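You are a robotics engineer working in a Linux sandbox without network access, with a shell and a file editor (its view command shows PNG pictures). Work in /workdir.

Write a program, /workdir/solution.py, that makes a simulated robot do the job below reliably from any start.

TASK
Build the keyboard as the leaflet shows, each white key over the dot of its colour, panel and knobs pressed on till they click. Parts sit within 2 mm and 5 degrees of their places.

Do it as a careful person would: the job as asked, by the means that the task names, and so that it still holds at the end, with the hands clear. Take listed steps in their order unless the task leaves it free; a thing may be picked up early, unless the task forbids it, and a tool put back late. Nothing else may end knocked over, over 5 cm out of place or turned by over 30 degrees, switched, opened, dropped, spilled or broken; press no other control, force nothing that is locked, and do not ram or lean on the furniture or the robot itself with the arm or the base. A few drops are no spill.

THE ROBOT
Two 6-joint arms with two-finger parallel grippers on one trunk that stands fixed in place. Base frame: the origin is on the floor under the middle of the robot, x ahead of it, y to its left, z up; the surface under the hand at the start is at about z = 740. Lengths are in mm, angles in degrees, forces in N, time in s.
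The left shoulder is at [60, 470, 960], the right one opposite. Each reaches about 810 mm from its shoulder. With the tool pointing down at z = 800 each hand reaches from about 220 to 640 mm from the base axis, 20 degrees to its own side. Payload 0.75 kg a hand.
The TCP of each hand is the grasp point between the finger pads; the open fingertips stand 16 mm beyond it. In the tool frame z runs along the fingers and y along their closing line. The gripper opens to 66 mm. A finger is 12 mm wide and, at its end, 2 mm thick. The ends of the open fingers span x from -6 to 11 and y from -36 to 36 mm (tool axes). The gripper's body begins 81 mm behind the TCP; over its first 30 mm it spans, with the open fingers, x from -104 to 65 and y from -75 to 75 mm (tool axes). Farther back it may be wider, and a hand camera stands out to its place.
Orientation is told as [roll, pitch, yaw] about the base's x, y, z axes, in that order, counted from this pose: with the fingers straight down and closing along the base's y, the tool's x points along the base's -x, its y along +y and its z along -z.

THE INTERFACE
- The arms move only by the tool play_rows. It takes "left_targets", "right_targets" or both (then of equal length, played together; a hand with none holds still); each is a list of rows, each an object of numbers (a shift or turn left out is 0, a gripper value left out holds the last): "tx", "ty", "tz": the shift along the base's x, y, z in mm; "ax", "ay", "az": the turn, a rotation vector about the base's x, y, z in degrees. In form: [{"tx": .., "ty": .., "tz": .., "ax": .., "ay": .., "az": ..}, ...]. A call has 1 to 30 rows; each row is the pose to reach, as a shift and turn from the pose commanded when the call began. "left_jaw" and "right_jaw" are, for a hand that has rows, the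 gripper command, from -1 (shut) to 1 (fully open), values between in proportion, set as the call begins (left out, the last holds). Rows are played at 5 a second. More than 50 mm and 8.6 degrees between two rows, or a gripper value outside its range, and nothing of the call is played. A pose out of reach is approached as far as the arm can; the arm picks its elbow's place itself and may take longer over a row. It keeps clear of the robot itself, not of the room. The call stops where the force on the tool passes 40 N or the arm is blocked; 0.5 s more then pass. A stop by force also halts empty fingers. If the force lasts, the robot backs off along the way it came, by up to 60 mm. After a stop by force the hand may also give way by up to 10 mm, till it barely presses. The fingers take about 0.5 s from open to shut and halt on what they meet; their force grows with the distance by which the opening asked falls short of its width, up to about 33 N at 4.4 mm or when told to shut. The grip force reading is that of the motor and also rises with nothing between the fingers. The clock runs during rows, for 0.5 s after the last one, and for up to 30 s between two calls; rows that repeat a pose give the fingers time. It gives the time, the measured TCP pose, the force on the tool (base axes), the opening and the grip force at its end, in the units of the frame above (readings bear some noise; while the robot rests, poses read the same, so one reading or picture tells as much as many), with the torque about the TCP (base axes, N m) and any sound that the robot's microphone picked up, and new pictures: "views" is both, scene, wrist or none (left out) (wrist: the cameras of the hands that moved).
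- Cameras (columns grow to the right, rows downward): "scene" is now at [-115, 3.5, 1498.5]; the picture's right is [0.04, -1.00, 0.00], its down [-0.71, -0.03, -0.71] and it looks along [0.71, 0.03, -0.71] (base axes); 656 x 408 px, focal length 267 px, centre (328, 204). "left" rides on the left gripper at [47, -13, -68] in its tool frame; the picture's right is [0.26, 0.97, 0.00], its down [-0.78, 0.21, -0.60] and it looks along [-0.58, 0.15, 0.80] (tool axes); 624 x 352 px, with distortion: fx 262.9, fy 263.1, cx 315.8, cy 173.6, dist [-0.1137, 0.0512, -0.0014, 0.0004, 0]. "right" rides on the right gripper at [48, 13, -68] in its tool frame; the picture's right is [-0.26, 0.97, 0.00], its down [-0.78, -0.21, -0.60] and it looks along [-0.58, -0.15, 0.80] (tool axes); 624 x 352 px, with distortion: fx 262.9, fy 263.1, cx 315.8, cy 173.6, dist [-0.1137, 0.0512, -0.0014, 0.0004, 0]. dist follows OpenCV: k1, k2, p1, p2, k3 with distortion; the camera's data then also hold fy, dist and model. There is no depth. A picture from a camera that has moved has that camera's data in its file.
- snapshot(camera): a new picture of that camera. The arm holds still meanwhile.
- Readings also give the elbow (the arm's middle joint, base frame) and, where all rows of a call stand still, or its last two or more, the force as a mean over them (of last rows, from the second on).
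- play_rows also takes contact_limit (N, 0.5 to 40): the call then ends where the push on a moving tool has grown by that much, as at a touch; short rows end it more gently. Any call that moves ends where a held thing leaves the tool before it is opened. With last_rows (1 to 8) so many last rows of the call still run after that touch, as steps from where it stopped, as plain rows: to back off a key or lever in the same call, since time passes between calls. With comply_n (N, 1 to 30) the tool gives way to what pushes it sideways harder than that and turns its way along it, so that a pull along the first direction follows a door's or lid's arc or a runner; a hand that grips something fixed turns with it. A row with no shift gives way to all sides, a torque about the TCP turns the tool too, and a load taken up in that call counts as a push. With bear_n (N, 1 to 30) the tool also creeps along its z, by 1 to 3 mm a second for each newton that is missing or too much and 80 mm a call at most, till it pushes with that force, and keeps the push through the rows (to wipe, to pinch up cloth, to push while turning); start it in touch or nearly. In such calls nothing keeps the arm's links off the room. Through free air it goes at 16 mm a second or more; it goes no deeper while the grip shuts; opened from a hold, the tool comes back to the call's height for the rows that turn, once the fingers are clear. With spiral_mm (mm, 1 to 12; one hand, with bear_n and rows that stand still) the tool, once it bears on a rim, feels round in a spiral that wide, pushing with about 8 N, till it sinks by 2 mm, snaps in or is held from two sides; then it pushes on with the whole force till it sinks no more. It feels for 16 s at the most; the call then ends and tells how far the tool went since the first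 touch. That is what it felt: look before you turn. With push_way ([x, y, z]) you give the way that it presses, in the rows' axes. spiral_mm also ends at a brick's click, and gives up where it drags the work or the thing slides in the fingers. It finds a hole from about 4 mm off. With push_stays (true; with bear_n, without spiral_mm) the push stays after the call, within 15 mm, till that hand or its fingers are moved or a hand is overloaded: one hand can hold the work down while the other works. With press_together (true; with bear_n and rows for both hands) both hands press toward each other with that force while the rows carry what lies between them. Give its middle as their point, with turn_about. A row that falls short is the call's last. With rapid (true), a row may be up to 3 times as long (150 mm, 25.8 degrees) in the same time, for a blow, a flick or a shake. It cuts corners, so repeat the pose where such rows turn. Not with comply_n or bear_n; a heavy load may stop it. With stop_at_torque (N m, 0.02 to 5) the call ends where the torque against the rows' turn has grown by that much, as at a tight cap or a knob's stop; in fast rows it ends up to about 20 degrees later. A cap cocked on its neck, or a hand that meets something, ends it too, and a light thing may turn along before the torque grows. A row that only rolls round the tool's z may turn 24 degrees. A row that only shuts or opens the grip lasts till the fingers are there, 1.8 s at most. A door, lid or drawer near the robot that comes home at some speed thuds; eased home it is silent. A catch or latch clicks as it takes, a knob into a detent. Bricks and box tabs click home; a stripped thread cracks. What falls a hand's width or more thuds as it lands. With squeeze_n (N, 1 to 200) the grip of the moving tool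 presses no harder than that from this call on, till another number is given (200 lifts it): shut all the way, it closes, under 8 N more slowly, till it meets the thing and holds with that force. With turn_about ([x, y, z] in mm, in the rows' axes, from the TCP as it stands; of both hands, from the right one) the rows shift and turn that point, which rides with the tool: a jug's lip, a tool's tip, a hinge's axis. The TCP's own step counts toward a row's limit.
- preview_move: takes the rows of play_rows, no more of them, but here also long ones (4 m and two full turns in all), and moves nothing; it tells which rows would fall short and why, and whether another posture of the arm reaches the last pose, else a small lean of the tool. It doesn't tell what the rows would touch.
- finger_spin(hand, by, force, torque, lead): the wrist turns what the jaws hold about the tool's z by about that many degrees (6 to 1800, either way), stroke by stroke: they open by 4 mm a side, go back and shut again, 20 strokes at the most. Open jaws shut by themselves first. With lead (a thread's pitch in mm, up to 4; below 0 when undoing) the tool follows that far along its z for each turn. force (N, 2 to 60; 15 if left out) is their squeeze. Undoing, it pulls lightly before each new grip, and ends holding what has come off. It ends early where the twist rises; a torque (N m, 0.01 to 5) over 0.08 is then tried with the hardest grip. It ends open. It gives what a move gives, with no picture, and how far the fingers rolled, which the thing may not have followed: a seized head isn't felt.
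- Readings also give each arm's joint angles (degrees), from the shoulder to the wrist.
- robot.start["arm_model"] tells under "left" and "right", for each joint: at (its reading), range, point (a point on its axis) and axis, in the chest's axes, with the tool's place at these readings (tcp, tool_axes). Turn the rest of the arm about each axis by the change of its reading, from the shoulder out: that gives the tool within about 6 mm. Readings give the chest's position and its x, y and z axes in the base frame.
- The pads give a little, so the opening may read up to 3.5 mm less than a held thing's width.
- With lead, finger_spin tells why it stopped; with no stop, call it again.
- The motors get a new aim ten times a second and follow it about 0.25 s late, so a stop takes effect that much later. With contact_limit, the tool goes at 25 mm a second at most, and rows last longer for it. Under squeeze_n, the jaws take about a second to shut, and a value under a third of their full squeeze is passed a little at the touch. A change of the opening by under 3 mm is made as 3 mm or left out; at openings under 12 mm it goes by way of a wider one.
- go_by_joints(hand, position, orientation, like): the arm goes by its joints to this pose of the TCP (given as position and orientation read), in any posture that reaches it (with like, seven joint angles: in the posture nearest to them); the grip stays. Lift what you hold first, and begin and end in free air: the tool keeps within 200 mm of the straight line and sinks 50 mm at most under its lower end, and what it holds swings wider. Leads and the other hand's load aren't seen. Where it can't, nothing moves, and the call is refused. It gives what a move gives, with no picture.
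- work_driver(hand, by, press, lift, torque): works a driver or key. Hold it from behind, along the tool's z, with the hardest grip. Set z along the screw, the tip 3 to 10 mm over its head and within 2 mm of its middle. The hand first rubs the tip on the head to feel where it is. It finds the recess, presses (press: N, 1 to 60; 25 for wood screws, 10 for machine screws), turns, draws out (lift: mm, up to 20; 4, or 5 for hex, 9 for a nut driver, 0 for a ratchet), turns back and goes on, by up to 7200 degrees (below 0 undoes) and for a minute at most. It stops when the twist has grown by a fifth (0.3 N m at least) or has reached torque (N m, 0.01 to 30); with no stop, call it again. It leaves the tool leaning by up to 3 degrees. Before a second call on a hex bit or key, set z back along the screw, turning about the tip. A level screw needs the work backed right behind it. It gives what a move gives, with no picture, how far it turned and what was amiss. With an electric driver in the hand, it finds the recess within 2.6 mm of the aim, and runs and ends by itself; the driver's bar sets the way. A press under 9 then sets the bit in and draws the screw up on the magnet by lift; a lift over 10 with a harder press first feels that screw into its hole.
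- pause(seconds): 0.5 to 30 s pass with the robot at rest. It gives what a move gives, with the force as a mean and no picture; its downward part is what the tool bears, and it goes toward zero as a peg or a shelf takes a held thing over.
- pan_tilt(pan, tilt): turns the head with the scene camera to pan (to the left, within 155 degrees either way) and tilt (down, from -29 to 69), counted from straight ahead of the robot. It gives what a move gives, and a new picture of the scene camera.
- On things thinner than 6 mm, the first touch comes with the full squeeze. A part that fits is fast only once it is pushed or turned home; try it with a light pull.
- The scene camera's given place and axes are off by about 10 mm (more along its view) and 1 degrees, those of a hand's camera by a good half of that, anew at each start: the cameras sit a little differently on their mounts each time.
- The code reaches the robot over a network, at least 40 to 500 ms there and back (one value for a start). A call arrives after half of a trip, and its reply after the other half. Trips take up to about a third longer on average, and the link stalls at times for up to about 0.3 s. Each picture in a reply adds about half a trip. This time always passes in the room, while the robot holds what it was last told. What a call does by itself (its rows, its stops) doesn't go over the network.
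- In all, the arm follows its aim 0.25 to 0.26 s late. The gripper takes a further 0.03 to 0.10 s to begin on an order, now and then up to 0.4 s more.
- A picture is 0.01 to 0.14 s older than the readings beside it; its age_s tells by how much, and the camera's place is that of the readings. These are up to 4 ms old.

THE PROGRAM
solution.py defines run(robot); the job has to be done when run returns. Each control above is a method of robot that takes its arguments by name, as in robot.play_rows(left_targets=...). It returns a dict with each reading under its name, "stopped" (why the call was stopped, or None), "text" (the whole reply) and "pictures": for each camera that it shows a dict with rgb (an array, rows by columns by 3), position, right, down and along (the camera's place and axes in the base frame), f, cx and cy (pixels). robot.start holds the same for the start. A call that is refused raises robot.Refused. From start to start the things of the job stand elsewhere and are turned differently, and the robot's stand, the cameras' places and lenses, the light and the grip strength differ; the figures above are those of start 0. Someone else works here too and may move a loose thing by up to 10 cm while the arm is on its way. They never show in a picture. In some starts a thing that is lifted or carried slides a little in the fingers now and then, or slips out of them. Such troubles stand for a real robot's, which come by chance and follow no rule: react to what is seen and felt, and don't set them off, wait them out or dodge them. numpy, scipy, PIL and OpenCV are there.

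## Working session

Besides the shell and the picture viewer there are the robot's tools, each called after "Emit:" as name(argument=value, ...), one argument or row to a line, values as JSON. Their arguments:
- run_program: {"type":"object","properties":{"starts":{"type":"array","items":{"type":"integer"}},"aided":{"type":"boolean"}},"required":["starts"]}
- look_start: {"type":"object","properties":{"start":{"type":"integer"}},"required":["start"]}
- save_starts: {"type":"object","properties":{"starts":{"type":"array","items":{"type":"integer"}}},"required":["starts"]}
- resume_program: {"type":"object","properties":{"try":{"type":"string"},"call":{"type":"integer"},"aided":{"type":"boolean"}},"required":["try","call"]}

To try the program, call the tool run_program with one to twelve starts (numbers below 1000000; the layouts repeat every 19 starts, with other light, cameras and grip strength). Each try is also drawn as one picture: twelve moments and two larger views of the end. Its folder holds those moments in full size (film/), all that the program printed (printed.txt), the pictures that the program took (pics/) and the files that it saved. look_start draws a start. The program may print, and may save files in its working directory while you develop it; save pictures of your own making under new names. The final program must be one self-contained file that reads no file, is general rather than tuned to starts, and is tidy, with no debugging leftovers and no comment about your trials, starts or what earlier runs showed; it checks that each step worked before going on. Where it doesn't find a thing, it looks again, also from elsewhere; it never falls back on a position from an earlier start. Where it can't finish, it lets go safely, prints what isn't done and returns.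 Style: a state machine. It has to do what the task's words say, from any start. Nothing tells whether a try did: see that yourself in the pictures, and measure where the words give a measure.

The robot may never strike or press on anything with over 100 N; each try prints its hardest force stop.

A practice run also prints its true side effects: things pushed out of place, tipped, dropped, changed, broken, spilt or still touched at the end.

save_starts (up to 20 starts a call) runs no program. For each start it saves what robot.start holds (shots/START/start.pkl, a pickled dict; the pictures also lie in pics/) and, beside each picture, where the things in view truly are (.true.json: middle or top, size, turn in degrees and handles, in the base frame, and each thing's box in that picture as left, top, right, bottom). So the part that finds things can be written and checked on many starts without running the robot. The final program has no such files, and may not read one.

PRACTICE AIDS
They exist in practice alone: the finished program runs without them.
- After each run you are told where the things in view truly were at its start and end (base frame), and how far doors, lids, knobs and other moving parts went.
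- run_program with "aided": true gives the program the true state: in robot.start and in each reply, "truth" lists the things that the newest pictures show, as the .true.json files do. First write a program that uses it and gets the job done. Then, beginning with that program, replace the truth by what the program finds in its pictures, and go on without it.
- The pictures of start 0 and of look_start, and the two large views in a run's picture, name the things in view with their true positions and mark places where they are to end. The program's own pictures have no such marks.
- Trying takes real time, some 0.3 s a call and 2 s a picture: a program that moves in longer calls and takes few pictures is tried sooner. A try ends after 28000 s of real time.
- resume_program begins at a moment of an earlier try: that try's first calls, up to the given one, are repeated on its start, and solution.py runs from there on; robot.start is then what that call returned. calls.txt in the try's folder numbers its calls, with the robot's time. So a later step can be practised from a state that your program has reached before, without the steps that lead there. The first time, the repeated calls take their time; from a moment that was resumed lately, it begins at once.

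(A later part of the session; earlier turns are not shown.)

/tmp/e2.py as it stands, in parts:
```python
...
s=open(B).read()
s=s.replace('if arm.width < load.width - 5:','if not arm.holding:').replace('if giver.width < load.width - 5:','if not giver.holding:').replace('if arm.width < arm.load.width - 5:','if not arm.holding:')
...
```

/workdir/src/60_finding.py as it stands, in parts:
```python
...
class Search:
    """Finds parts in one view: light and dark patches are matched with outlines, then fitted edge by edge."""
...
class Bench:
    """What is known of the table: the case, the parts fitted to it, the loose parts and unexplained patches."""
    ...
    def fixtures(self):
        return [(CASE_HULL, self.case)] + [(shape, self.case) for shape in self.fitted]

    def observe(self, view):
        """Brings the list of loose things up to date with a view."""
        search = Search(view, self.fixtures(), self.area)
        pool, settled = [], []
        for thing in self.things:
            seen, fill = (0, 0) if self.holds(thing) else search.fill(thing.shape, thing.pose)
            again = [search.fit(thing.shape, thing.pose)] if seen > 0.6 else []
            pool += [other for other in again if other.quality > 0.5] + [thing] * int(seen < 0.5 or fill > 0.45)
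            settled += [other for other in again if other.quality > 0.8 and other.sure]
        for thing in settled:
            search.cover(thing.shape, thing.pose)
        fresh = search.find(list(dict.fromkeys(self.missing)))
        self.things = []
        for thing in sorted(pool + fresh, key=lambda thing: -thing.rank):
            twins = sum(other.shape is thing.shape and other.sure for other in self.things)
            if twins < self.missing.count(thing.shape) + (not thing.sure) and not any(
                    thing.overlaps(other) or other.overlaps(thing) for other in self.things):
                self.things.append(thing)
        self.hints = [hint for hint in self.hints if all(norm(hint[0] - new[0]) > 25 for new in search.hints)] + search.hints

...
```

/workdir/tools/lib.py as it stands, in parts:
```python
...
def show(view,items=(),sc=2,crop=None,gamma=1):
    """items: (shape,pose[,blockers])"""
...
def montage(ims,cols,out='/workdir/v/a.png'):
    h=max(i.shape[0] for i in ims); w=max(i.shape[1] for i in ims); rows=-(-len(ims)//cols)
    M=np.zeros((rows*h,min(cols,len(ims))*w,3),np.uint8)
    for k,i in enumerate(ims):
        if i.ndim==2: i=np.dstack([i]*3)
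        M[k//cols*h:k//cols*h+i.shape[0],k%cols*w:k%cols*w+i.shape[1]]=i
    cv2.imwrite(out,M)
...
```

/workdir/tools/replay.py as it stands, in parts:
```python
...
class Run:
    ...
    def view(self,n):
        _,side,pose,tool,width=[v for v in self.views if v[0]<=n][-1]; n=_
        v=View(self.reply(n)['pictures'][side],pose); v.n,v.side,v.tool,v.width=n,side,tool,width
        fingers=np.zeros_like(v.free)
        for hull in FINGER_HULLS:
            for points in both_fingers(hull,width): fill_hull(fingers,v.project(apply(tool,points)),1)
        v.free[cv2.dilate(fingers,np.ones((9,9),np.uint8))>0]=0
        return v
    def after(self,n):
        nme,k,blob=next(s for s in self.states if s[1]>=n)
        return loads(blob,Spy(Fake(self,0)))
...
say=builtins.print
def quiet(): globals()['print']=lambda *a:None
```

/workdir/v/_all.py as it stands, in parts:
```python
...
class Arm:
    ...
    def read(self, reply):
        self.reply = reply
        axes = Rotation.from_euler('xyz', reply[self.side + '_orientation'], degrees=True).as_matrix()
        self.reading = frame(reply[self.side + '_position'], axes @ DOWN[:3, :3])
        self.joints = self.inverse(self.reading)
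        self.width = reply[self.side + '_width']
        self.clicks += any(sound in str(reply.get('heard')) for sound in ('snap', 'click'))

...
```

```bash
cd /workdir; cat exp/pre.py exp/dev.py; for f in build.sh ed.py brief.py pics.py replay.py sv.py chain.py; do echo "#### $f"; cat tools/$f; done
```

```text
import pickle, builtins
np.set_printoptions(linewidth=200,suppress=True,precision=2)
def print(*a):
    with open('out.txt','a') as f: builtins.print(*a,file=f)

# ======== development wrapper
import io, time, traceback, types, base64, zlib
NAMES=['red','orange','yellow','green','teal','blue','purple','pink']
KNOWN={'strip':STRIP,'black':BLACK_KEY,'wheel':WHEEL,'panel':PANEL,'knob':KNOB,**dict(zip(NAMES,WHITE_KEYS))}
def nm(shape): return next((k for k,v in KNOWN.items() if v is shape),'?')
REG={**KNOWN,**{'stand'+nm(k):v for k,v in STANDS.items()},**{'step%d'%i:s for i,s in enumerate(STEPS)}}
RID={id(v):k for k,v in REG.items()}
CLS={c.__name__:c for c in list(globals().values()) if isinstance(c,type) and c.__module__==Builder.__module__}
class Pk(pickle.Pickler):
    def persistent_id(self,o):
        if id(o) in RID: return ('reg',RID[id(o)])
        if isinstance(o,Spy): return ('robot',)
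        if isinstance(o,types.GeneratorType): return ('none',)
        if isinstance(o,type) and CLS.get(o.__name__) is o: return ('cls',o.__name__)
        if isinstance(o,dict) and 'pictures' in o and 'text' in o: return ('reply',)
        if isinstance(o,Shape) and getattr(o,'_src',None): return ('moved',o._src[0],o._src[1].tolist())
        if isinstance(o,View): return ('none',)
class Up(pickle.Unpickler):
    def persistent_load(self,p):
        if p[0]=='reg': return REG[p[1]]
        if p[0]=='robot': return self.robot
        if p[0]=='cls': return CLS[p[1]]
        if p[0]=='reply': return self.robot.start
        if p[0]=='moved': return REG[p[1]].moved(np.array(p[2]))
def dumps(o):
    f=io.BytesIO(); Pk(f).dump(o); return f.getvalue()
def loads(b,robot):
    u=Up(io.BytesIO(b)); u.robot=robot; return u.load()
_moved=Shape.moved
def moved(self,pose):
    o=_moved(self,pose); o._src=(RID[id(self)],pose.copy()) if id(self) in RID else None; return o
Shape.moved=moved
def slim(rep):
    s=dict(rep); s['pictures']={c:{k:v for k,v in p.items() if k!='rgb'} for c,p in rep.get('pictures',{}).items()}; return s
class Spy:
    def __init__(self,robot):
        self._r=robot; self.start=robot.start; self.Refused=robot.Refused; self.calls=[('start',{},slim(robot.start))]; self.t=robot.start['t']
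    @property
    def n(self): return len(self.calls)-1
    def __getattr__(self,name):
        f=getattr(self._r,name)
        def g(**kw):
            try: rep=f(**kw)
            except self.Refused as e:
                self.calls.append((name,kw,str(e))); raise
            self.calls.append((name,kw,slim(rep))); self.t=rep.get('t',self.t)
            odd=[l for l in rep['text'].split('\n') if any(w in l.lower() for w in ('sound','click','thud','heard','stopped','short','slid','left the'))]
            if odd: print('   !!',self.n,' | '.join(odd)[:300])
            return rep
        return g
SPY=[None]; VIEWS=[]; STATES=[]
def hook(cls,name,after,before=None):
    f=getattr(cls,name)
    def g(self,*a,**k):
        pre=before(self,*a,**k) if before else None
        r=f(self,*a,**k); after(self,r,pre,*a,**k); return r
    g.__name__=name; setattr(cls,name,g)
def fm(x,p=1): return np.array2string(np.asarray(x,float),precision=p,floatmode='fixed',separator=' ').replace('\n','')
def _v(self,r,pre):
    r.n=SPY[0].n; r.side=self.side; VIEWS.append((r.n,self.side,r.pose,self.tool,self.width))
hook(Arm,'view',_v)
hook(Load,'measure',lambda s,r,pre,view,tool,*a,**k: print('    held',view.n,'share %.2f'%r,'change',fm(untwist(inv(pre@s.site)@s.held@s.site))),lambda s,*a,**k: s.held.copy())
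hook(Bench,'fit_case',lambda s,r,pre,view,guess,*a,**k: print('    case',view.n,'%.2f'%s.share,None if r is None else fm(untwist(inv(guess)@r),2)))
hook(Bench,'measure',lambda s,r,pre,thing,side,above: print('    measure',side.n,above.n,r,nm(thing.shape),fm(untwist(inv(pre)@thing.pose)),'at',fm(untwist(inv(s.case)@thing.pose))),lambda s,thing,*a: thing.pose.copy())
def listing(b): return ' '.join('%s%s(%.0f,%.0f q%.2f)'%(nm(t.shape),'' if t.sure else '?',*apply(inv(b.case),t.middle)[:2],t.quality) for t in b.things)
hook(Bench,'observe',lambda s,r,pre,view,*a,**k: print('    observe',view.n,view.side,'gone:',[nm(t.shape) for t in pre if not any(o.shape is t.shape and norm(o.middle-t.middle)<8 for o in s.things)],'new:',[(nm(t.shape)+'?'*(not t.sure),round(float(t.quality),2)) for t in s.things if not any(o.shape is t.shape and norm(o.middle-t.middle)<8 for o in pre)]),lambda s,*a,**k:list(s.things))
hook(Bench,'seated',lambda s,r,pre,view,*a,**k: print('    seated',view.n,r,getattr(s,'verdict',None) and '%.2f n%.0f x%.2f'%s.verdict[:3]),lambda s,*a,**k: setattr(s,'verdict',None))
hook(Calibration,'add',lambda s,r,pre,arm,view,fit: print('    cal',view.n,arm.side,'%.2f'%fit.share))
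hook(Arm,'press',lambda s,r,pre,tool,force,**k: print('    press',SPY[0].n,force,'F',s.reply[s.side+'_contact_force'],'moved',fm(apply(s.tool,TIP)-apply(tool,TIP),2),'dq',fm(s.joints-s.solve(tool),2),'cmd',fm(s.inverse(s.aim)-s.joints-s.sag(s.joints)-s.trim,2)))
hook(Arm,'grip',lambda s,r,pre,width,*a,**k: print('    grip',SPY[0].n,'%.1f'%width,'->',s.width,s.reply[s.side+'_finger_force']))
hook(Arm,'sink',lambda s,r,pre,tool,drop=0.0,down=DOWNWARD,*a,**k: print('    sink',SPY[0].n,'drop %.1f lag %.1f'%(drop,r),'miss',fm(apply(s.tool,TIP)-apply(tool,TIP)-np.multiply(down,drop),2),fm(untwist(inv(tool)@s.tool)[3:]),'q',fm(s.joints,0),'F',s.reply[s.side+'_contact_force']))
_seating=seating
def seating(shape,pose):
    r=_seating(shape,pose); print('    seating aside %.2f rise %.2f'%r,fm(untwist(pose),2)); return r
def watch(name):
    f=getattr(Builder,name)
    def g(self):
        STATES.append((name,SPY[0].n,dumps(self)))
        print('%s call %d t=%.0f cpu=%.0f'%(name.upper(),SPY[0].n,SPY[0].t,time.process_time()),self.arm.side,self.steps[0].name if self.steps else '')
        r=f(self)
        if name in ('survey',): print('   ',listing(self.bench))
        if name in ('choose','inspect') and r.__name__ in ('inspect','pick'):
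            g_=self.grip; print('    ->',self.arm.side,nm(self.thing.shape),fm(untwist(inv(self.bench.case)@self.thing.pose),0),'cost %.1f fit %.1f'%(g_['cost'],g_['fitting']),'site',fm(g_['site'][:3,3]),'lean %.0f'%np.degrees(np.arccos(-(self.thing.pose@g_['pose'])[2,2])),'open %.0f'%g_['opening'])
        if name in ('next_step',): save()
        return r
    g.__name__=name; setattr(Builder,name,g)
for _n in 'calibrate survey next_step choose find inspect pick drag relocate carry stage hand_over lost approach peck release press check done mend review back_off give_up finish'.split():
    if hasattr(Builder,_n): watch(_n)
def save():
    if type(SPY[0]._r).__name__!='Fake': pickle.dump(dict(calls=SPY[0].calls,views=VIEWS,states=STATES),open('log.pkl','wb'))
def start_key(robot): return round(robot.start['right_position'][0]+robot.start['left_position'][1])
def run(robot):
    spy=SPY[0]=Spy(robot)
    try:
        b=setup(spy) if 'setup' in globals() else None
        (b or Builder(spy)).run()
    except Exception:
        print(traceback.format_exc()); builtins.print('CRASH',traceback.format_exc()[-600:])
    finally:
        print('END call %d t=%.0f cpu=%.0f'%(spy.n,spy.t,time.process_time())); save()
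#### build.sh
#!/bin/bash
# build.sh [experiment file]: joins src (and an experiment) into solution.py
cd /workdir; cat src/*.py $1 > solution.py; python3 -m py_compile solution.py && wc -l solution.py
#### ed.py
import os; os.chdir('/workdir')
A,C,F,P,B,V,D,S,K='src/40_arm.py','src/50_calibration.py','src/60_finding.py','src/70_planning.py','src/80_builder.py','src/30_views.py','exp/dev.py','src/20_shapes.py','src/25_parts.py'
def sub(path,old,new,count=1):
    s=open(path).read(); assert s.count(old)>=1,(path,old); open(path,'w').write(s.replace(old,new,count))
def cut(path,start,end,new):
    s=open(path).read(); i=s.index(start); j=s.index(end,i); open(path,'w').write(s[:i]+new+s[j:])
#### brief.py
import sys,re
# brief.py run [from call] [to call]: compact log
t=open('/workdir/runs/%s/out.txt'%sys.argv[1]).read().split('\n'); lo=int(sys.argv[2]) if len(sys.argv)>2 else 0; hi=int(sys.argv[3]) if len(sys.argv)>3 else 10**9
full=len(sys.argv)>2; n=0; line=''
for l in t:
    m=re.match(r'([A-Z_]+) call (\d+) t=(\d+)',l)
    if m: n=int(m[2])
    if not lo<=n<=hi: continue
    if full:
        l=re.sub(r' +',' ',l).replace('[ ','[').replace(' call ',' ').replace('. ',' ').replace('.]',']'); l=re.sub(r' cpu=\d+','',l)
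        if l.startswith(' grip') and 'v' not in sys.argv[-1]: l=' g '+l.split()[4]
        print(l[:200]); continue
    if m:
        if m[1]=='NEXT_STEP': print(line); line='%s t=%s %s:'%(m[2],m[3],' '.join(l.split()[6:]))
        else: line+=' '+{'CHOOSE':'c','INSPECT':'i','PICK':'p'+(l.split()+['?']*3)[5][0].upper(),'CARRY':'','APPROACH':'a','PECK':'k','RELEASE':'r','CHECK':'ch'}.get(m[1],m[1]+'@'+m[2])
    elif 'seating' in l: line+='(%.1f,%.1f)'%(float(l.split()[2]),float(l.split()[4]))
    elif '!!' in l: line+=' <'+l.strip()[3:70]+'>'
    elif l and l[0]!=' ' and 'in its place' not in l: line+=' ['+l[:90]+']'
print(re.sub(' +',' ',line))
#### pics.py
from replay import *
# pics.py run n1,n2 [scale] [cols] [flags t=things f=fingers n=no case] [crop l,t,r,b]
a=sys.argv; R=Run(a[1]); fl=a[5] if len(a)>5 else ''
montage([R.pic(int(n),float(a[3]) if len(a)>3 else 1.0,'n' not in fl,'t' in fl,.55 if 'g' in fl else .8,eval(a[6]) if len(a)>6 else None,'f' in fl) for n in a[2].split(',')],int(a[4]) if len(a)>4 else 3)
#### replay.py
"""Offline replay: R=Run('runs/014_start0'); b,name=R.state(k); getattr(b,name)()"""
from lib import *
import builtins
exec(compile(open('/workdir/exp/dev.py').read(),'/workdir/exp/dev.py','exec'))
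class Refused(Exception): pass
class End(Exception): pass
class Fake:
    replay=1; Refused=Refused
    def __init__(self,run,n): self.run,self.k=run,n; self.start=run.reply(n)
    def __getattr__(self,name):
        def g(**kw):
            self.k+=1
            if self.k>=len(self.run.calls) or self.run.calls[self.k][0]!=name: raise End()
            if isinstance(self.run.calls[self.k][2],str): raise Refused(self.run.calls[self.k][2])
            return self.run.reply(self.k)
        return g
class Run:
    def __init__(self,d):
        self.d=d if d[0]=='/' else '/workdir/runs/'+d; self.__dict__.update(pickle.load(open(self.d+'/log.pkl','rb')))
        self.files={}
        for c in ('left','right','scene'):
            ns=[n for n,x in enumerate(self.calls) if not isinstance(x[2],str) and c in x[2]['pictures']]
            fs=sorted(glob.glob(self.d+'/pics/*_%s.png'%c),key=lambda f:int(os.path.basename(f).split('_')[0]))
            if len(ns)!=len(fs): builtins.print('pictures',c,len(ns),len(fs))
            self.files.update({(n,c):f for n,f in zip(ns,fs)})
    def reply(self,n):
        r=dict(self.calls[n][2]); r['pictures']={c:dict(p,rgb=cv2.imread(self.files[n,c])[...,::-1].copy()) for c,p in r['pictures'].items() if (n,c) in self.files}
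        return r
    def state(self,call,name=None):
        nme,n,blob=[s for s in self.states if s[1]<=call and (name is None or s[0]==name)][-1]
        spy=SPY[0]=Spy(Fake(self,n)); spy.calls=self.calls[:n+1]
        return loads(blob,spy),nme
    def view(self,n):
        _,side,pose,tool,width=[v for v in self.views if v[0]<=n][-1]; n=_
        v=View(self.reply(n)['pictures'][side],pose); v.n,v.side,v.tool,v.width=n,side,tool,width
        fingers=np.zeros_like(v.free)
        for hull in FINGER_HULLS:
            for points in both_fingers(hull,width): fill_hull(fingers,v.project(apply(tool,points)),1)
        v.free[cv2.dilate(fingers,np.ones((9,9),np.uint8))>0]=0
        return v
    def after(self,n):
        nme,k,blob=next(s for s in self.states if s[1]>=n)
        return loads(blob,Spy(Fake(self,0)))
    def pic(self,n,sc=1.0,case=True,things=False,gamma=.8,crop=None,fingers=False):
        v=self.view(n); b=self.after(n); a=b.arms[v.side=='right']; items=[]
        if a.load is not None: items.append((a.load.shape,v.tool@a.load.held))
        if case and b.bench is not None:
            c=b.case if b.case is not None else b.bench.case; sur=b.bench.surroundings(c)
            items+= [(s,p,[x for x in sur if x[0] is not s]+items[:a.load is not None]) for s,p in sur]
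        if things: items+=[(t.shape,t.pose) for t in b.bench.things]
        if fingers: v.free=v.inside; items.append((FingerOutline(v.width),v.tool))
        im=show(v,items,sc=sc,gamma=gamma,crop=crop); cv2.putText(im,str(n),(5,18),0,.6,(0,255,0),2); return im
say=builtins.print
def quiet(): globals()['print']=lambda *a:None
#### sv.py
"""sv.py RUNS [v]: replays the survey views and compares with the truth"""
from replay import *
quiet()
KEY={'strip':'contact','wheel':'modul','panel':'control'}
def truth(d):
    s=int(d.split('start')[1])%19; T=json.load(open(f'/workdir/shots/{s}/pics/000_scene.true.json'))['things']
    p=[t for t in T if 'panel' in t['name']][0]['centre']; o=np.array([p[0]-184,p[1]-273,759.5])
    return [(t['name'],np.array(t['centre'])-o,t['yaw']) for t in T]
def report(B,T):
    out=[]; left=[t for t in T if 'knob' not in t[0] and 'case' not in t[0]]
    for f in B.things:
        n=nm(f.shape); m=apply(inv(B.case),f.middle); tag=n+'?'*(not f.sure)
        tilt=' T%.0f'%angle_between(f.pose[:3,2],(0,0,1)) if f.pose[2,2]<.95 else ''
        if n=='knob': out.append('%s(%.0f,%.0f,%.0f)%.2f%s'%(tag,*m,f.quality,tilt)); continue
        t=min([t for t in T if KEY.get(n,n) in t[0]],key=lambda t:norm(m-t[1]),default=None); e=m-t[1] if t else m
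        if norm(e)<15: left=[x for x in left if x is not t]
        dy=(heading(f.pose[:3,0])-t[2]-90+180)%360-180 if t else 0
        if n in('strip','wheel'): dy=(dy+90)%180-90
        if norm(e)>6 or tilt or abs(dy)>6 or not f.sure or f.quality<.75: out.append('%s %.2f'%(tag,f.quality)+(' !'+fm(e,0) if norm(e)>6 else '')+tilt+(' Y%.0f'%dy if abs(dy)>6 else ''))
    return '; '.join(sorted(out))+' | MISSING '+' '.join('%s%s'%(t[0].split()[0],fm(t[1],0)) for t in left)+' | odd '+' '.join(fm(apply(inv(B.case),p)[:2],0) for p in B.odd_places())
if __name__=='__main__':
  for d in sys.argv[1].split(','):
    d=glob.glob('/workdir/runs/'+(d if '_' in d else '*_start'+d))[-1]
    R=Run(d); n0=[s[1] for s in R.states if s[0]=='survey'][0]; n1=[s[1] for s in R.states if s[0]=='next_step'][0]
    B=Bench(R.state(n0,'survey')[0].bench.case); T=truth(d); t0=time.time()
    for n in [v[0] for v in R.views if n0<v[0]<=n1]:
        old=list(B.things); B.observe(R.view(n))
        if len(sys.argv)>2: say('  ',n,'gone',[nm(t.shape)+'?'*(not t.sure) for t in old if not any(o.shape is t.shape and norm(o.middle-t.middle)<8 for o in B.things)],'new',[nm(t.shape)+'?'*(not t.sure)+fm(apply(inv(B.case),t.middle)[:2],0)+'%.2f'%t.quality for t in B.things if not any(o.shape is t.shape and norm(o.middle-t.middle)<8 for o in old)])
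    say(d[14:],len(B.things),'%.0fs'%(time.time()-t0),' '.join(report(B,T).split()),flush=True)
#### chain.py
from plan import *
def chain(s,only=None,jit=None):
    B=layout(s); b=Builder(R); b.bench=B; out=[]; t0=time.time()
    if jit is not None:
        M=shift(*jit[:2]); B.case=B.mat=M@B.case
        for t in B.things: t.pose=M@t.pose
    for st in STEPS:
        b.steps=[st]; b.next_step(); txt=st.name[:3]+':'
        c=[t for t in B.things if t.shape is st.shape]
        if not c: out.append(txt+'none'); B.fitted.append(st.shape.moved(st.slots[0])); continue
        b.use=lambda arm: setattr(b,'arm',arm)
        for k in range(5):
            if b.choose().__name__!='inspect': txt+='NOGRIP'; B.things.remove(c[0]) if c[0] in B.things else 0; break
            a=b.arm; tool=b.thing.pose@b.grip['pose']; a.joints=a.solve(shift(z=32)@tool); a.load=Load(b.thing,b.grip,tool); a.width=a.load.width; B.take(b.thing)
            txt+=a.side[0]+'~'*int(a.load.skewed); r=b.carry().__name__
            if r=='hand_over':
                pose,g=b.plan; o=b.arms[1-b.arms.index(a)]; old=a.load; a.load=None; a=b.arm=o; a.joints=a.solve(pose@g['pose']); a.load=Load(Thing(st.shape,pose,1,square=False),g,pose@g['pose']); a.load.fits=False; a.load.origin=old.origin; a.width=a.load.width
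                txt+='H'; r=b.carry().__name__
            org=a.load.origin; a.load=None
            if r=='approach': break
            if r=='stage':
                txt+='BACK' if b.plan is org else ''
                B.things.append(Thing(st.shape,b.plan,.75))
            else: txt+=r.upper(); break
        else: txt+='LOOP'
        out.append(txt); B.fitted.append(st.shape.moved(st.slots[0]))
    print(s,round(time.time()-t0),' '.join(out),flush=True)
if __name__=='__main__':
    for s in map(int,sys.argv[1].split(',')): chain(s,jit=np.array(sys.argv[2].split(','),float) if len(sys.argv)>2 else None)
```

```bash
cd /workdir; cat tools/lib.py; cat tools/plan.py; cat tools/t.py; ls runs shots tools exp
```

```text
import glob,pickle,sys,os,time,json
_src=''.join(open(f).read() for f in sorted(glob.glob('/workdir/src/*.py')) if os.path.basename(f)<os.environ.get('UPTO','99'))
open('/workdir/v/_all.py','w').write(_src)
exec(compile(_src,'/workdir/v/_all.py','exec'))
np.set_printoptions(linewidth=200,suppress=True,precision=2)
def show(view,items=(),sc=2,crop=None,gamma=1):
    """items: (shape,pose[,blockers])"""
    im=np.clip(view.rgb,0,255); im=(255*(im/255)**gamma).astype(np.uint8)
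    im=np.ascontiguousarray(im[...,::-1]); im[view.free==0]=im[view.free==0]*.7+[60,0,0]
    im=cv2.resize(im,None,fx=sc,fy=sc,interpolation=cv2.INTER_CUBIC)
    for it in items:
        p,_,b=view.visible(*it)
        for q,bb in zip(view.project(apply(it[1],p)),b):
            cv2.circle(im,tuple(np.round(((q+.5)*sc-.5)*16).astype(int)),14,(0,0,255) if bb.any() else (0,255,255),-1,cv2.LINE_AA,4)
    if crop is not None:
        l,t,r,b=[int(max(0,c*sc)) for c in crop]; im=im[t:b,l:r]
    return im
def montage(ims,cols,out='/workdir/v/a.png'):
    h=max(i.shape[0] for i in ims); w=max(i.shape[1] for i in ims); rows=-(-len(ims)//cols)
    M=np.zeros((rows*h,min(cols,len(ims))*w,3),np.uint8)
    for k,i in enumerate(ims):
        if i.ndim==2: i=np.dstack([i]*3)
        M[k//cols*h:k//cols*h+i.shape[0],k%cols*w:k%cols*w+i.shape[1]]=i
    cv2.imwrite(out,M)
def plot(t,y,title='',size=(560,250)):
    w,h=size; im=np.full((h,w,3),255,np.uint8); y=np.asarray(y,float).reshape(len(t),-1); t=np.asarray(t,float)
    lo,hi=y.min(),y.max(); X=lambda v:(40+(v-t.min())/(np.ptp(t)+1e-9)*(w-50)); Y=lambda v:(h-15-(v-lo)/(hi-lo+1e-9)*(h-35))
    st=10**np.floor(np.log10((hi-lo)/2+1e-9)); st*= 5 if (hi-lo)/st>15 else 2 if (hi-lo)/st>8 else 1
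    for g in np.arange(np.ceil(lo/st),hi/st+.01)*st:
        cv2.line(im,(40,int(Y(g))),(w,int(Y(g))),(200,200,200)); cv2.putText(im,'%g'%round(g,4),(2,int(Y(g))+4),0,.35,(0,0,0))
    for k,c in zip(range(y.shape[1]),[(0,0,220),(0,160,0),(220,0,0),(0,160,220),(200,0,200),(90,90,90)]*3):
        p=np.c_[X(t),Y(y[:,k])].astype(np.int32); cv2.polylines(im,[p],False,c,1,cv2.LINE_AA)
        for q in p: cv2.circle(im,tuple(q),2,c,-1)
    cv2.putText(im,title,(50,12),0,.45,(0,0,0)); return im
from det import *
def layout(s):
    T=json.load(open(f'/workdir/shots/{s}/pics/000_scene.true.json'))['things']
    p=[t for t in T if 'panel' in t['name']][0]['centre']; B=Bench(shift(p[0]-184,p[1]-273,759.5))
    for t in T:
        try: sh,P=truth_pose(t)
        except KeyError: continue
        if sh is not KNOB: B.things.append(Thing(sh,P,.9))
    rng=np.random.default_rng(s)
    while sum(t.shape is KNOB for t in B.things)<3:
        P=B.case@shift(rng.uniform(0,150),rng.uniform(-330,-130),-10.5)
        if Relief(B).room(apply(P,np.c_[circle(0,0,22,12),np.zeros(12)])).min()>0: B.things.append(Thing(KNOB,P,.9))
    return B
class R: start=pickle.load(open('/workdir/shots/0/start.pkl','rb'))
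arms=[Arm(R,k) for k in ('left','right')]
if __name__=='__main__':
  for s in map(int,sys.argv[1].split(',')):
    B=layout(s); out=[]; t0=time.time()
    for st in STEPS:
        c=[t for t in B.things if t.shape is st.shape]
        if not c: out.append(st.name[:3]+' none'); B.fitted.append(st.shape.moved(st.slots[0])); continue
        res=[(Planner(arms,B,st,t).first_grip(),t) for t in c]; (cost,arm,g),t=min(res,key=lambda r:r[0][0])
        fit=''.join(a.side[0] for a,gr in Planner(arms,B,st,t).fitting if len(gr))
        out.append(f"{st.name[:3]} {arm.side[0] if arm else '-'}{cost:.0f}>{fit.upper()}")
        B.things.remove(t); B.fitted.append(st.shape.moved(st.slots[0]))
        if t.shape in STANDS: B.stands.append((STANDS[t.shape],t.pose))
    print(s,B.case[:2,3].astype(int),round(time.time()-t0),' '.join(out))
from replay import *
quiet()
ims=[]
def crops(d,ns,P=None):
    R=Run(d)
    for n in ns:
        v=R.view(n); b=R.after(v.n)
        p=apply(b.bench.case,P) if P else min((t.middle for t in b.bench.things if t.shape is KNOB),key=lambda m:norm(v.project(m)-v.centre))
        px=v.project(p); r=v.f/norm(p-v.pose[:3,3])*22
        if not v.is_free(px[None])[0] or norm(p-v.pose[:3,3])>400: continue
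        im=cv2.resize(show(v,[],sc=4,crop=(px[0]-r,px[1]-r,px[0]+r,px[1]+r)),(128,128)); cv2.putText(im,str(v.n),(2,12),0,.4,(0,255,0)); ims.append(im)
R=Run('019_start101'); crops('019_start101',[v[0] for v in R.views if v[0]>534 and v[4]>60][:20])
crops('019_start101',range(25,40),(238,-315,-10)); crops('018_start14',range(3,18),(-123,-198,-10)); crops('018_start18',range(3,18),(245,-249,-10))
crops('019_start107',range(25,40),(252,-298,-10)); crops('019_start103',range(25,40),(250,-315,-10)); crops('019_start104',range(25,40),(-122,-171,-10))
crops('019_start97',(572,573,574),(140,-48,44))
montage(ims,10)
exp:
cals.py
collect.py
dev.py
peck.py
pos.py
pre.py
slack.py
sub.py

runs:
002_start1
003_start0
004_start0
005_start13
006_start0
007_start0
008_start0
008_start1
008_start2
008_start3
009_start0
010_start0
010_start13
010_start14
010_start17
010_start18
010_start9
011_start0
011_start13
011_start14
011_start17
011_start18
012_start0
013_start0
013_start14
013_start18
014_start0
014_start13
014_start14
014_start17
014_start18
015_start0
015_start13
015_start14
015_start17
015_start18
016_start0
016_start13
016_start14
017_start0
017_start13
017_start14
017_start17
017_start18
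018_start0
018_start13
018_start14
018_start17
018_start18
019_start100
019_start101
019_start103
019_start104
019_start107
019_start108
019_start96
019_start97

shots:
0
1
10
11
12
13
14
15
16
17
18
2
3
4
5
6
7
8
9

tools:
ba0.py
ba1.py
ba2.py
base.py
brief.py
build.sh
chain.py
data.py
det.py
det2.py
ed.py
edge.py
fing.py
fing2.py
fing3.py
fing4.py
force.py
held.py
held2.py
kin0.py
lib.py
pfit.py
pics.py
plan.py
rect.py
rectavg.py
replay.py
seat.py
sv.py
t.py
t2.py
tab.py
tab2.py
up.py
```

View /workdir/v/a.png

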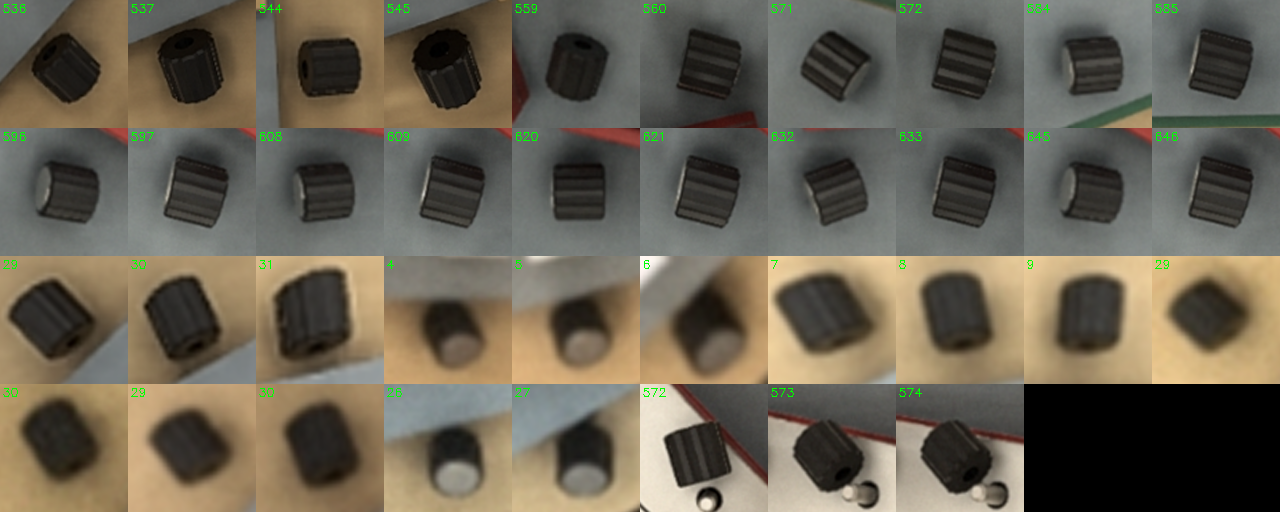

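```bash
cd /workdir/tools; cat > svall.sh <<'E'
#!/bin/bash
cd /workdir/tools; export OMP_NUM_THREADS=1 OPENBLAS_NUM_THREADS=1
A=${1:-96,97,100,101,103,104,107}; B=${2:-108,018_start0,018_start13,018_start14,018_start17,018_start18}
python3 sv.py $A > ../v/sv1.txt 2>&1 & sleep 2; python3 sv.py $B > ../v/sv2.txt 2>&1; wait; cat ../v/sv1.txt ../v/sv2.txt
E
chmod +x svall.sh; time ./svall.sh
```

```text
019_start96 19 28s black 0.55; black 0.57; black 0.59; black 0.60; black 0.71 ![ 6. 2. -1.]; blue 0.97 ![ 6. -0. 1.]; blue? 0.65 ![-122. 817. 4.] T175 Y-70; knob(156,-301,-5)0.86; knob(59,-174,-5)0.91; knob(69,-251,-5)0.89; pink 0.95 ![ 7. -0. 4.]; wheel 0.53 ![7. 0. 1.] | MISSING teal[-41. 442. -6.] | odd [-72. 17.] [-148. -82.] [-156. -16.] [-157. 124.] [-156. 222.]
019_start97 19 33s black 0.61; black 0.66 ![1. 1. 8.]; black 0.70; knob(158,-193,-3)0.97; knob(18,-297,-4)0.92; knob(56,-133,-4)0.92; strip 0.89 ![ 5. 4. -8.]; wheel 0.57 | MISSING | odd [200. 77.] [-73. 30.] [242. 46.] [243. 92.] [243. 127.]
019_start100 18 26s black 0.61; black 0.74; black 0.75; knob(-46,-395,-6)0.84; knob(52,-210,-6)0.84; knob(63,233,-5)0.81 T90; wheel 0.53 | MISSING black[ 94. 231. 2.] | odd [-157. 338.] [-158. 13.] [-157. -229.] [-158. 297.] [-151. 258.]
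019_start101 18 23s black 0.54 ![ 3. -2. 9.]; black 0.69; black 0.71; knob(-121,-244,-4)0.81; knob(238,-315,1)0.77 T90; strip 0.90 ![ 5. 0. -7.]; wheel 0.58 ![ 6. -0. 3.] | MISSING | odd [-153. -218.] [-154. 342.] [-155. -143.] [-155. 250.] [-155. -54.]
019_start103 18 27s black 0.61 ![-4. -1. 6.]; black 0.72; black 0.74; black 0.75; knob(112,-176,-5)0.90; knob(77,-142,-6)0.85; wheel 0.57 | MISSING | odd [-155. -244.] [-150. -71.] [-157. -19.] [157. 4.] [-157. 125.]
019_start104 18 24s black 0.56; black 0.74; knob(-122,-171,-3)0.81 T90; knob(41,-131,-4)0.91; pink 0.96 ![ 5. -0. -3.]; wheel 0.59 | MISSING | odd [-77. 58.] [-155. 328.] [-155. 238.] [-148. -69.] [-157. 144.]
019_start107 15 37s black 0.60 ![ 1. -3. 5.]; black 0.65; black 0.69; black 0.75; knob(114,-164,-7)0.89; red? 0.70 ![ -70. -145. -2.] T95 Y59; wheel 0.59 | MISSING black[-118. 16. 2.] yellow[-113. 161. -2.] blue[ -38. -257. -2.] | odd [200. 44.] [-157. 193.] [-157. 1.] [-157. 285.] [-156. 321.]
019_start108 19 25s black 0.64; black 0.71 ![ 2. -3. 7.]; black 0.75; knob(-18,-387,-5)0.88; knob(-8,-146,-5)0.93; knob(146,-336,-5)0.89; purple? 0.87 ![ -7. -618. -5.] T90 Y178; teal? 0.88 T178 Y-180; wheel 0.61 | MISSING pink[ -49. -369. -8.] | odd [-153. -218.] [-155. -127.] [-155. -36.] [-155. 352.] [-156. 319.]
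018_start0 19 22s black 0.73 ![ 4. 3. -4.]; black 0.74; black 0.74; black 0.77 ![ 6. -4. -3.]; knob(-8,-319,-6)0.93; knob(0,-253,-6)0.94; knob(140,-171,-7)0.98; wheel 0.70 | MISSING | odd [-154. -215.] [-155. 339.] [-149. 244.] [-156. 301.] [-156. -101.]
018_start13 17 30s black 0.63; black 0.72; knob(-9,-148,-5)0.81; knob(103,-300,-3)0.71 T90; knob(144,-339,-5)0.86; teal? 0.88 T180 Y-180; yellow? 0.87 ![ 36. -390. -5.] T90 Y113 | MISSING black[-14. 487. -6.] pink[ -49. -369. -8.] modulation[ 101. -297. 12.] | odd [-47. 122.] [202. 99.] [-153. -212.] [-67. -71.] [-156. 353.]
018_start14 19 26s black 0.56 ![ 6. -0. -1.]; black 0.63; black 0.65; black 0.67; black 0.70; knob(-1,-266,-5)0.68; knob(-123,-198,-4)0.88 T90; knob(59,-151,-5)0.82; teal? 0.53 T165; wheel 0.55; yellow 0.80 ![-1. -2. -6.] | MISSING | odd [-154. 313.] [-155. 222.] [-156. -14.] [-150. -82.] [-157. 136.]
018_start17 18 25s black 0.65; black 0.68; black 0.75 T90 Y162; knob(141,-255,-6)0.92; knob(147,-344,-6)0.96; knob(53,-294,-6)0.91; wheel 0.59 | MISSING pink[ 235. -265. -8.] | odd [ 236. -264.] [-155. -239.] [-157. 2.] [-149. -57.] [ 236. -291.]
018_start18 18 27s black 0.63 ![ 4. -3. 7.]; black 0.65; black 0.69 ![ 3. -0. 7.]; black 0.74; green? 0.74 ![-101. 465. -4.] T91 Y-93; knob(127,-169,-4)0.92; knob(245,-249,-1)0.72 T90; knob(66,233,-3)0.81 T90; strip 0.89 ![ 4. -0. -6.]; wheel 0.57 | MISSING black[ 94. 231. 2.] yellow[-143. 151. -8.] | odd [-68. -16.] [-67. 108.] [-154. -246.] [-154. 313.] [215. 89.]
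real	3m18.458s
user	5m50.435s
sys	0m1.145s
```

```bash
cd /workdir/tools; cat > ev.py <<'E'
"""ev.py run:n,run:n ... : picture and evidence"""
from replay import *
quiet(); ims=[]
for a in sys.argv[1].split(','):
    d,n=a.split(':'); d=glob.glob('/workdir/runs/'+(d if '_' in d else '*_start'+d))[-1]; R=Run(d); v=R.view(int(n)); B=R.after(v.n).bench
    B2=Bench(B.case); B2.fitted=B.fitted; s=Search(v,B2.fixtures(),B2.area) if 'self.area)' in open('/workdir/src/60_finding.py').read() else Search(v,B2)
    ims.append(show(v,[],sc=.8,gamma=.8)); e=np.dstack([(s.dark>0)*255,(s.light>0)*255,(s.dark>-.5)*120+(s.light>-.5)*120]).astype(np.uint8); e[s.open==0]=e[s.open==0]//3+30
    ims.append(cv2.resize(e,None,fx=.8,fy=.8)); cv2.putText(ims[-2],a,(5,18),0,.5,(0,255,0),2)
montage(ims,4)
E
python3 - <<'E'
from replay import *
for d in ['019_start107','019_start100','018_start13','018_start17','018_start18']:
    R=Run(d); n0=[s[1] for s in R.states if s[0]=='survey'][0]; n1=[s[1] for s in R.states if s[0]=='next_step'][0]
    say(d,[v[0] for v in R.views if n0<v[0]<=n1])
E
python3 sv.py 107 v
```

```text
019_start107 [25, 26, 27, 28, 29, 30, 31, 32, 34, 35, 36, 37, 38, 39]
019_start100 [24, 25, 26, 27, 28, 29, 30, 31, 32, 34, 35, 36, 37, 38]
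018_start13 [3, 4, 5, 6, 7, 8, 9, 10, 11, 13, 14, 15, 16, 17]
018_start17 [3, 4, 5, 6, 7, 8, 9, 10, 12, 13, 14, 15, 16, 17]
018_start18 [3, 4, 5, 6, 7, 8, 9, 10, 12, 13, 14, 15, 16, 17]
   25 gone [] new ['pink[-36. 309.]0.65', 'knob[ 65. 357.]0.53', 'green?[-36. 250.]0.60', 'blue?[-36. 361.]0.62']
   26 gone ['pink'] new ['orange[ -36. -202.]0.92', 'blue[ -36. -257.]0.88', 'green[ -14. -334.]0.91', 'pink[ -36. -146.]0.84', 'knob[  79. -130.]0.81']
   27 gone ['knob'] new ['knob[ 114. -164.]0.89', 'knob[ 100. -298.]0.54']
   28 gone ['knob'] new ['strip[ 191. -226.]0.86', 'wheel[ 105. -297.]0.55']
   29 gone [] new []
   30 gone [] new []
   31 gone [] new ['panel[187. 275.]0.78']
   32 gone [] new []
   34 gone ['green?'] new ['purple[-36. 248.]0.89', 'red[-36. 303.]0.88']
   35 gone [] new ['black[ 96. 229.]0.75', 'black[ 96. 273.]0.69', 'red?[-108.  160.]0.73']
   36 gone [] new ['black[ 26. 485.]0.54']
   37 gone [] new ['black[ 81. 377.]0.65']
   38 gone ['blue?'] new ['teal[-36. 357.]0.93']
   39 gone ['blue', 'knob'] new []
019_start107 15 36s black 0.60 ![ 1. -3. 5.]; black 0.65; black 0.69; black 0.75; knob(114,-164,-7)0.89; red? 0.70 ![ -70. -145. -2.] T95 Y59; wheel 0.59 | MISSING black[-118. 16. 2.] yellow[-113. 161. -2.] blue[ -38. -257. -2.] | odd [200. 44.] [-157. 193.] [-157. 1.] [-157. 285.] [-156. 321.]
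```

```bash
cd /workdir/tools; python3 ev.py 107:25,107:26,107:29,107:35,107:36,107:39,100:35,018_start13:14
```

```text
(no output)
```

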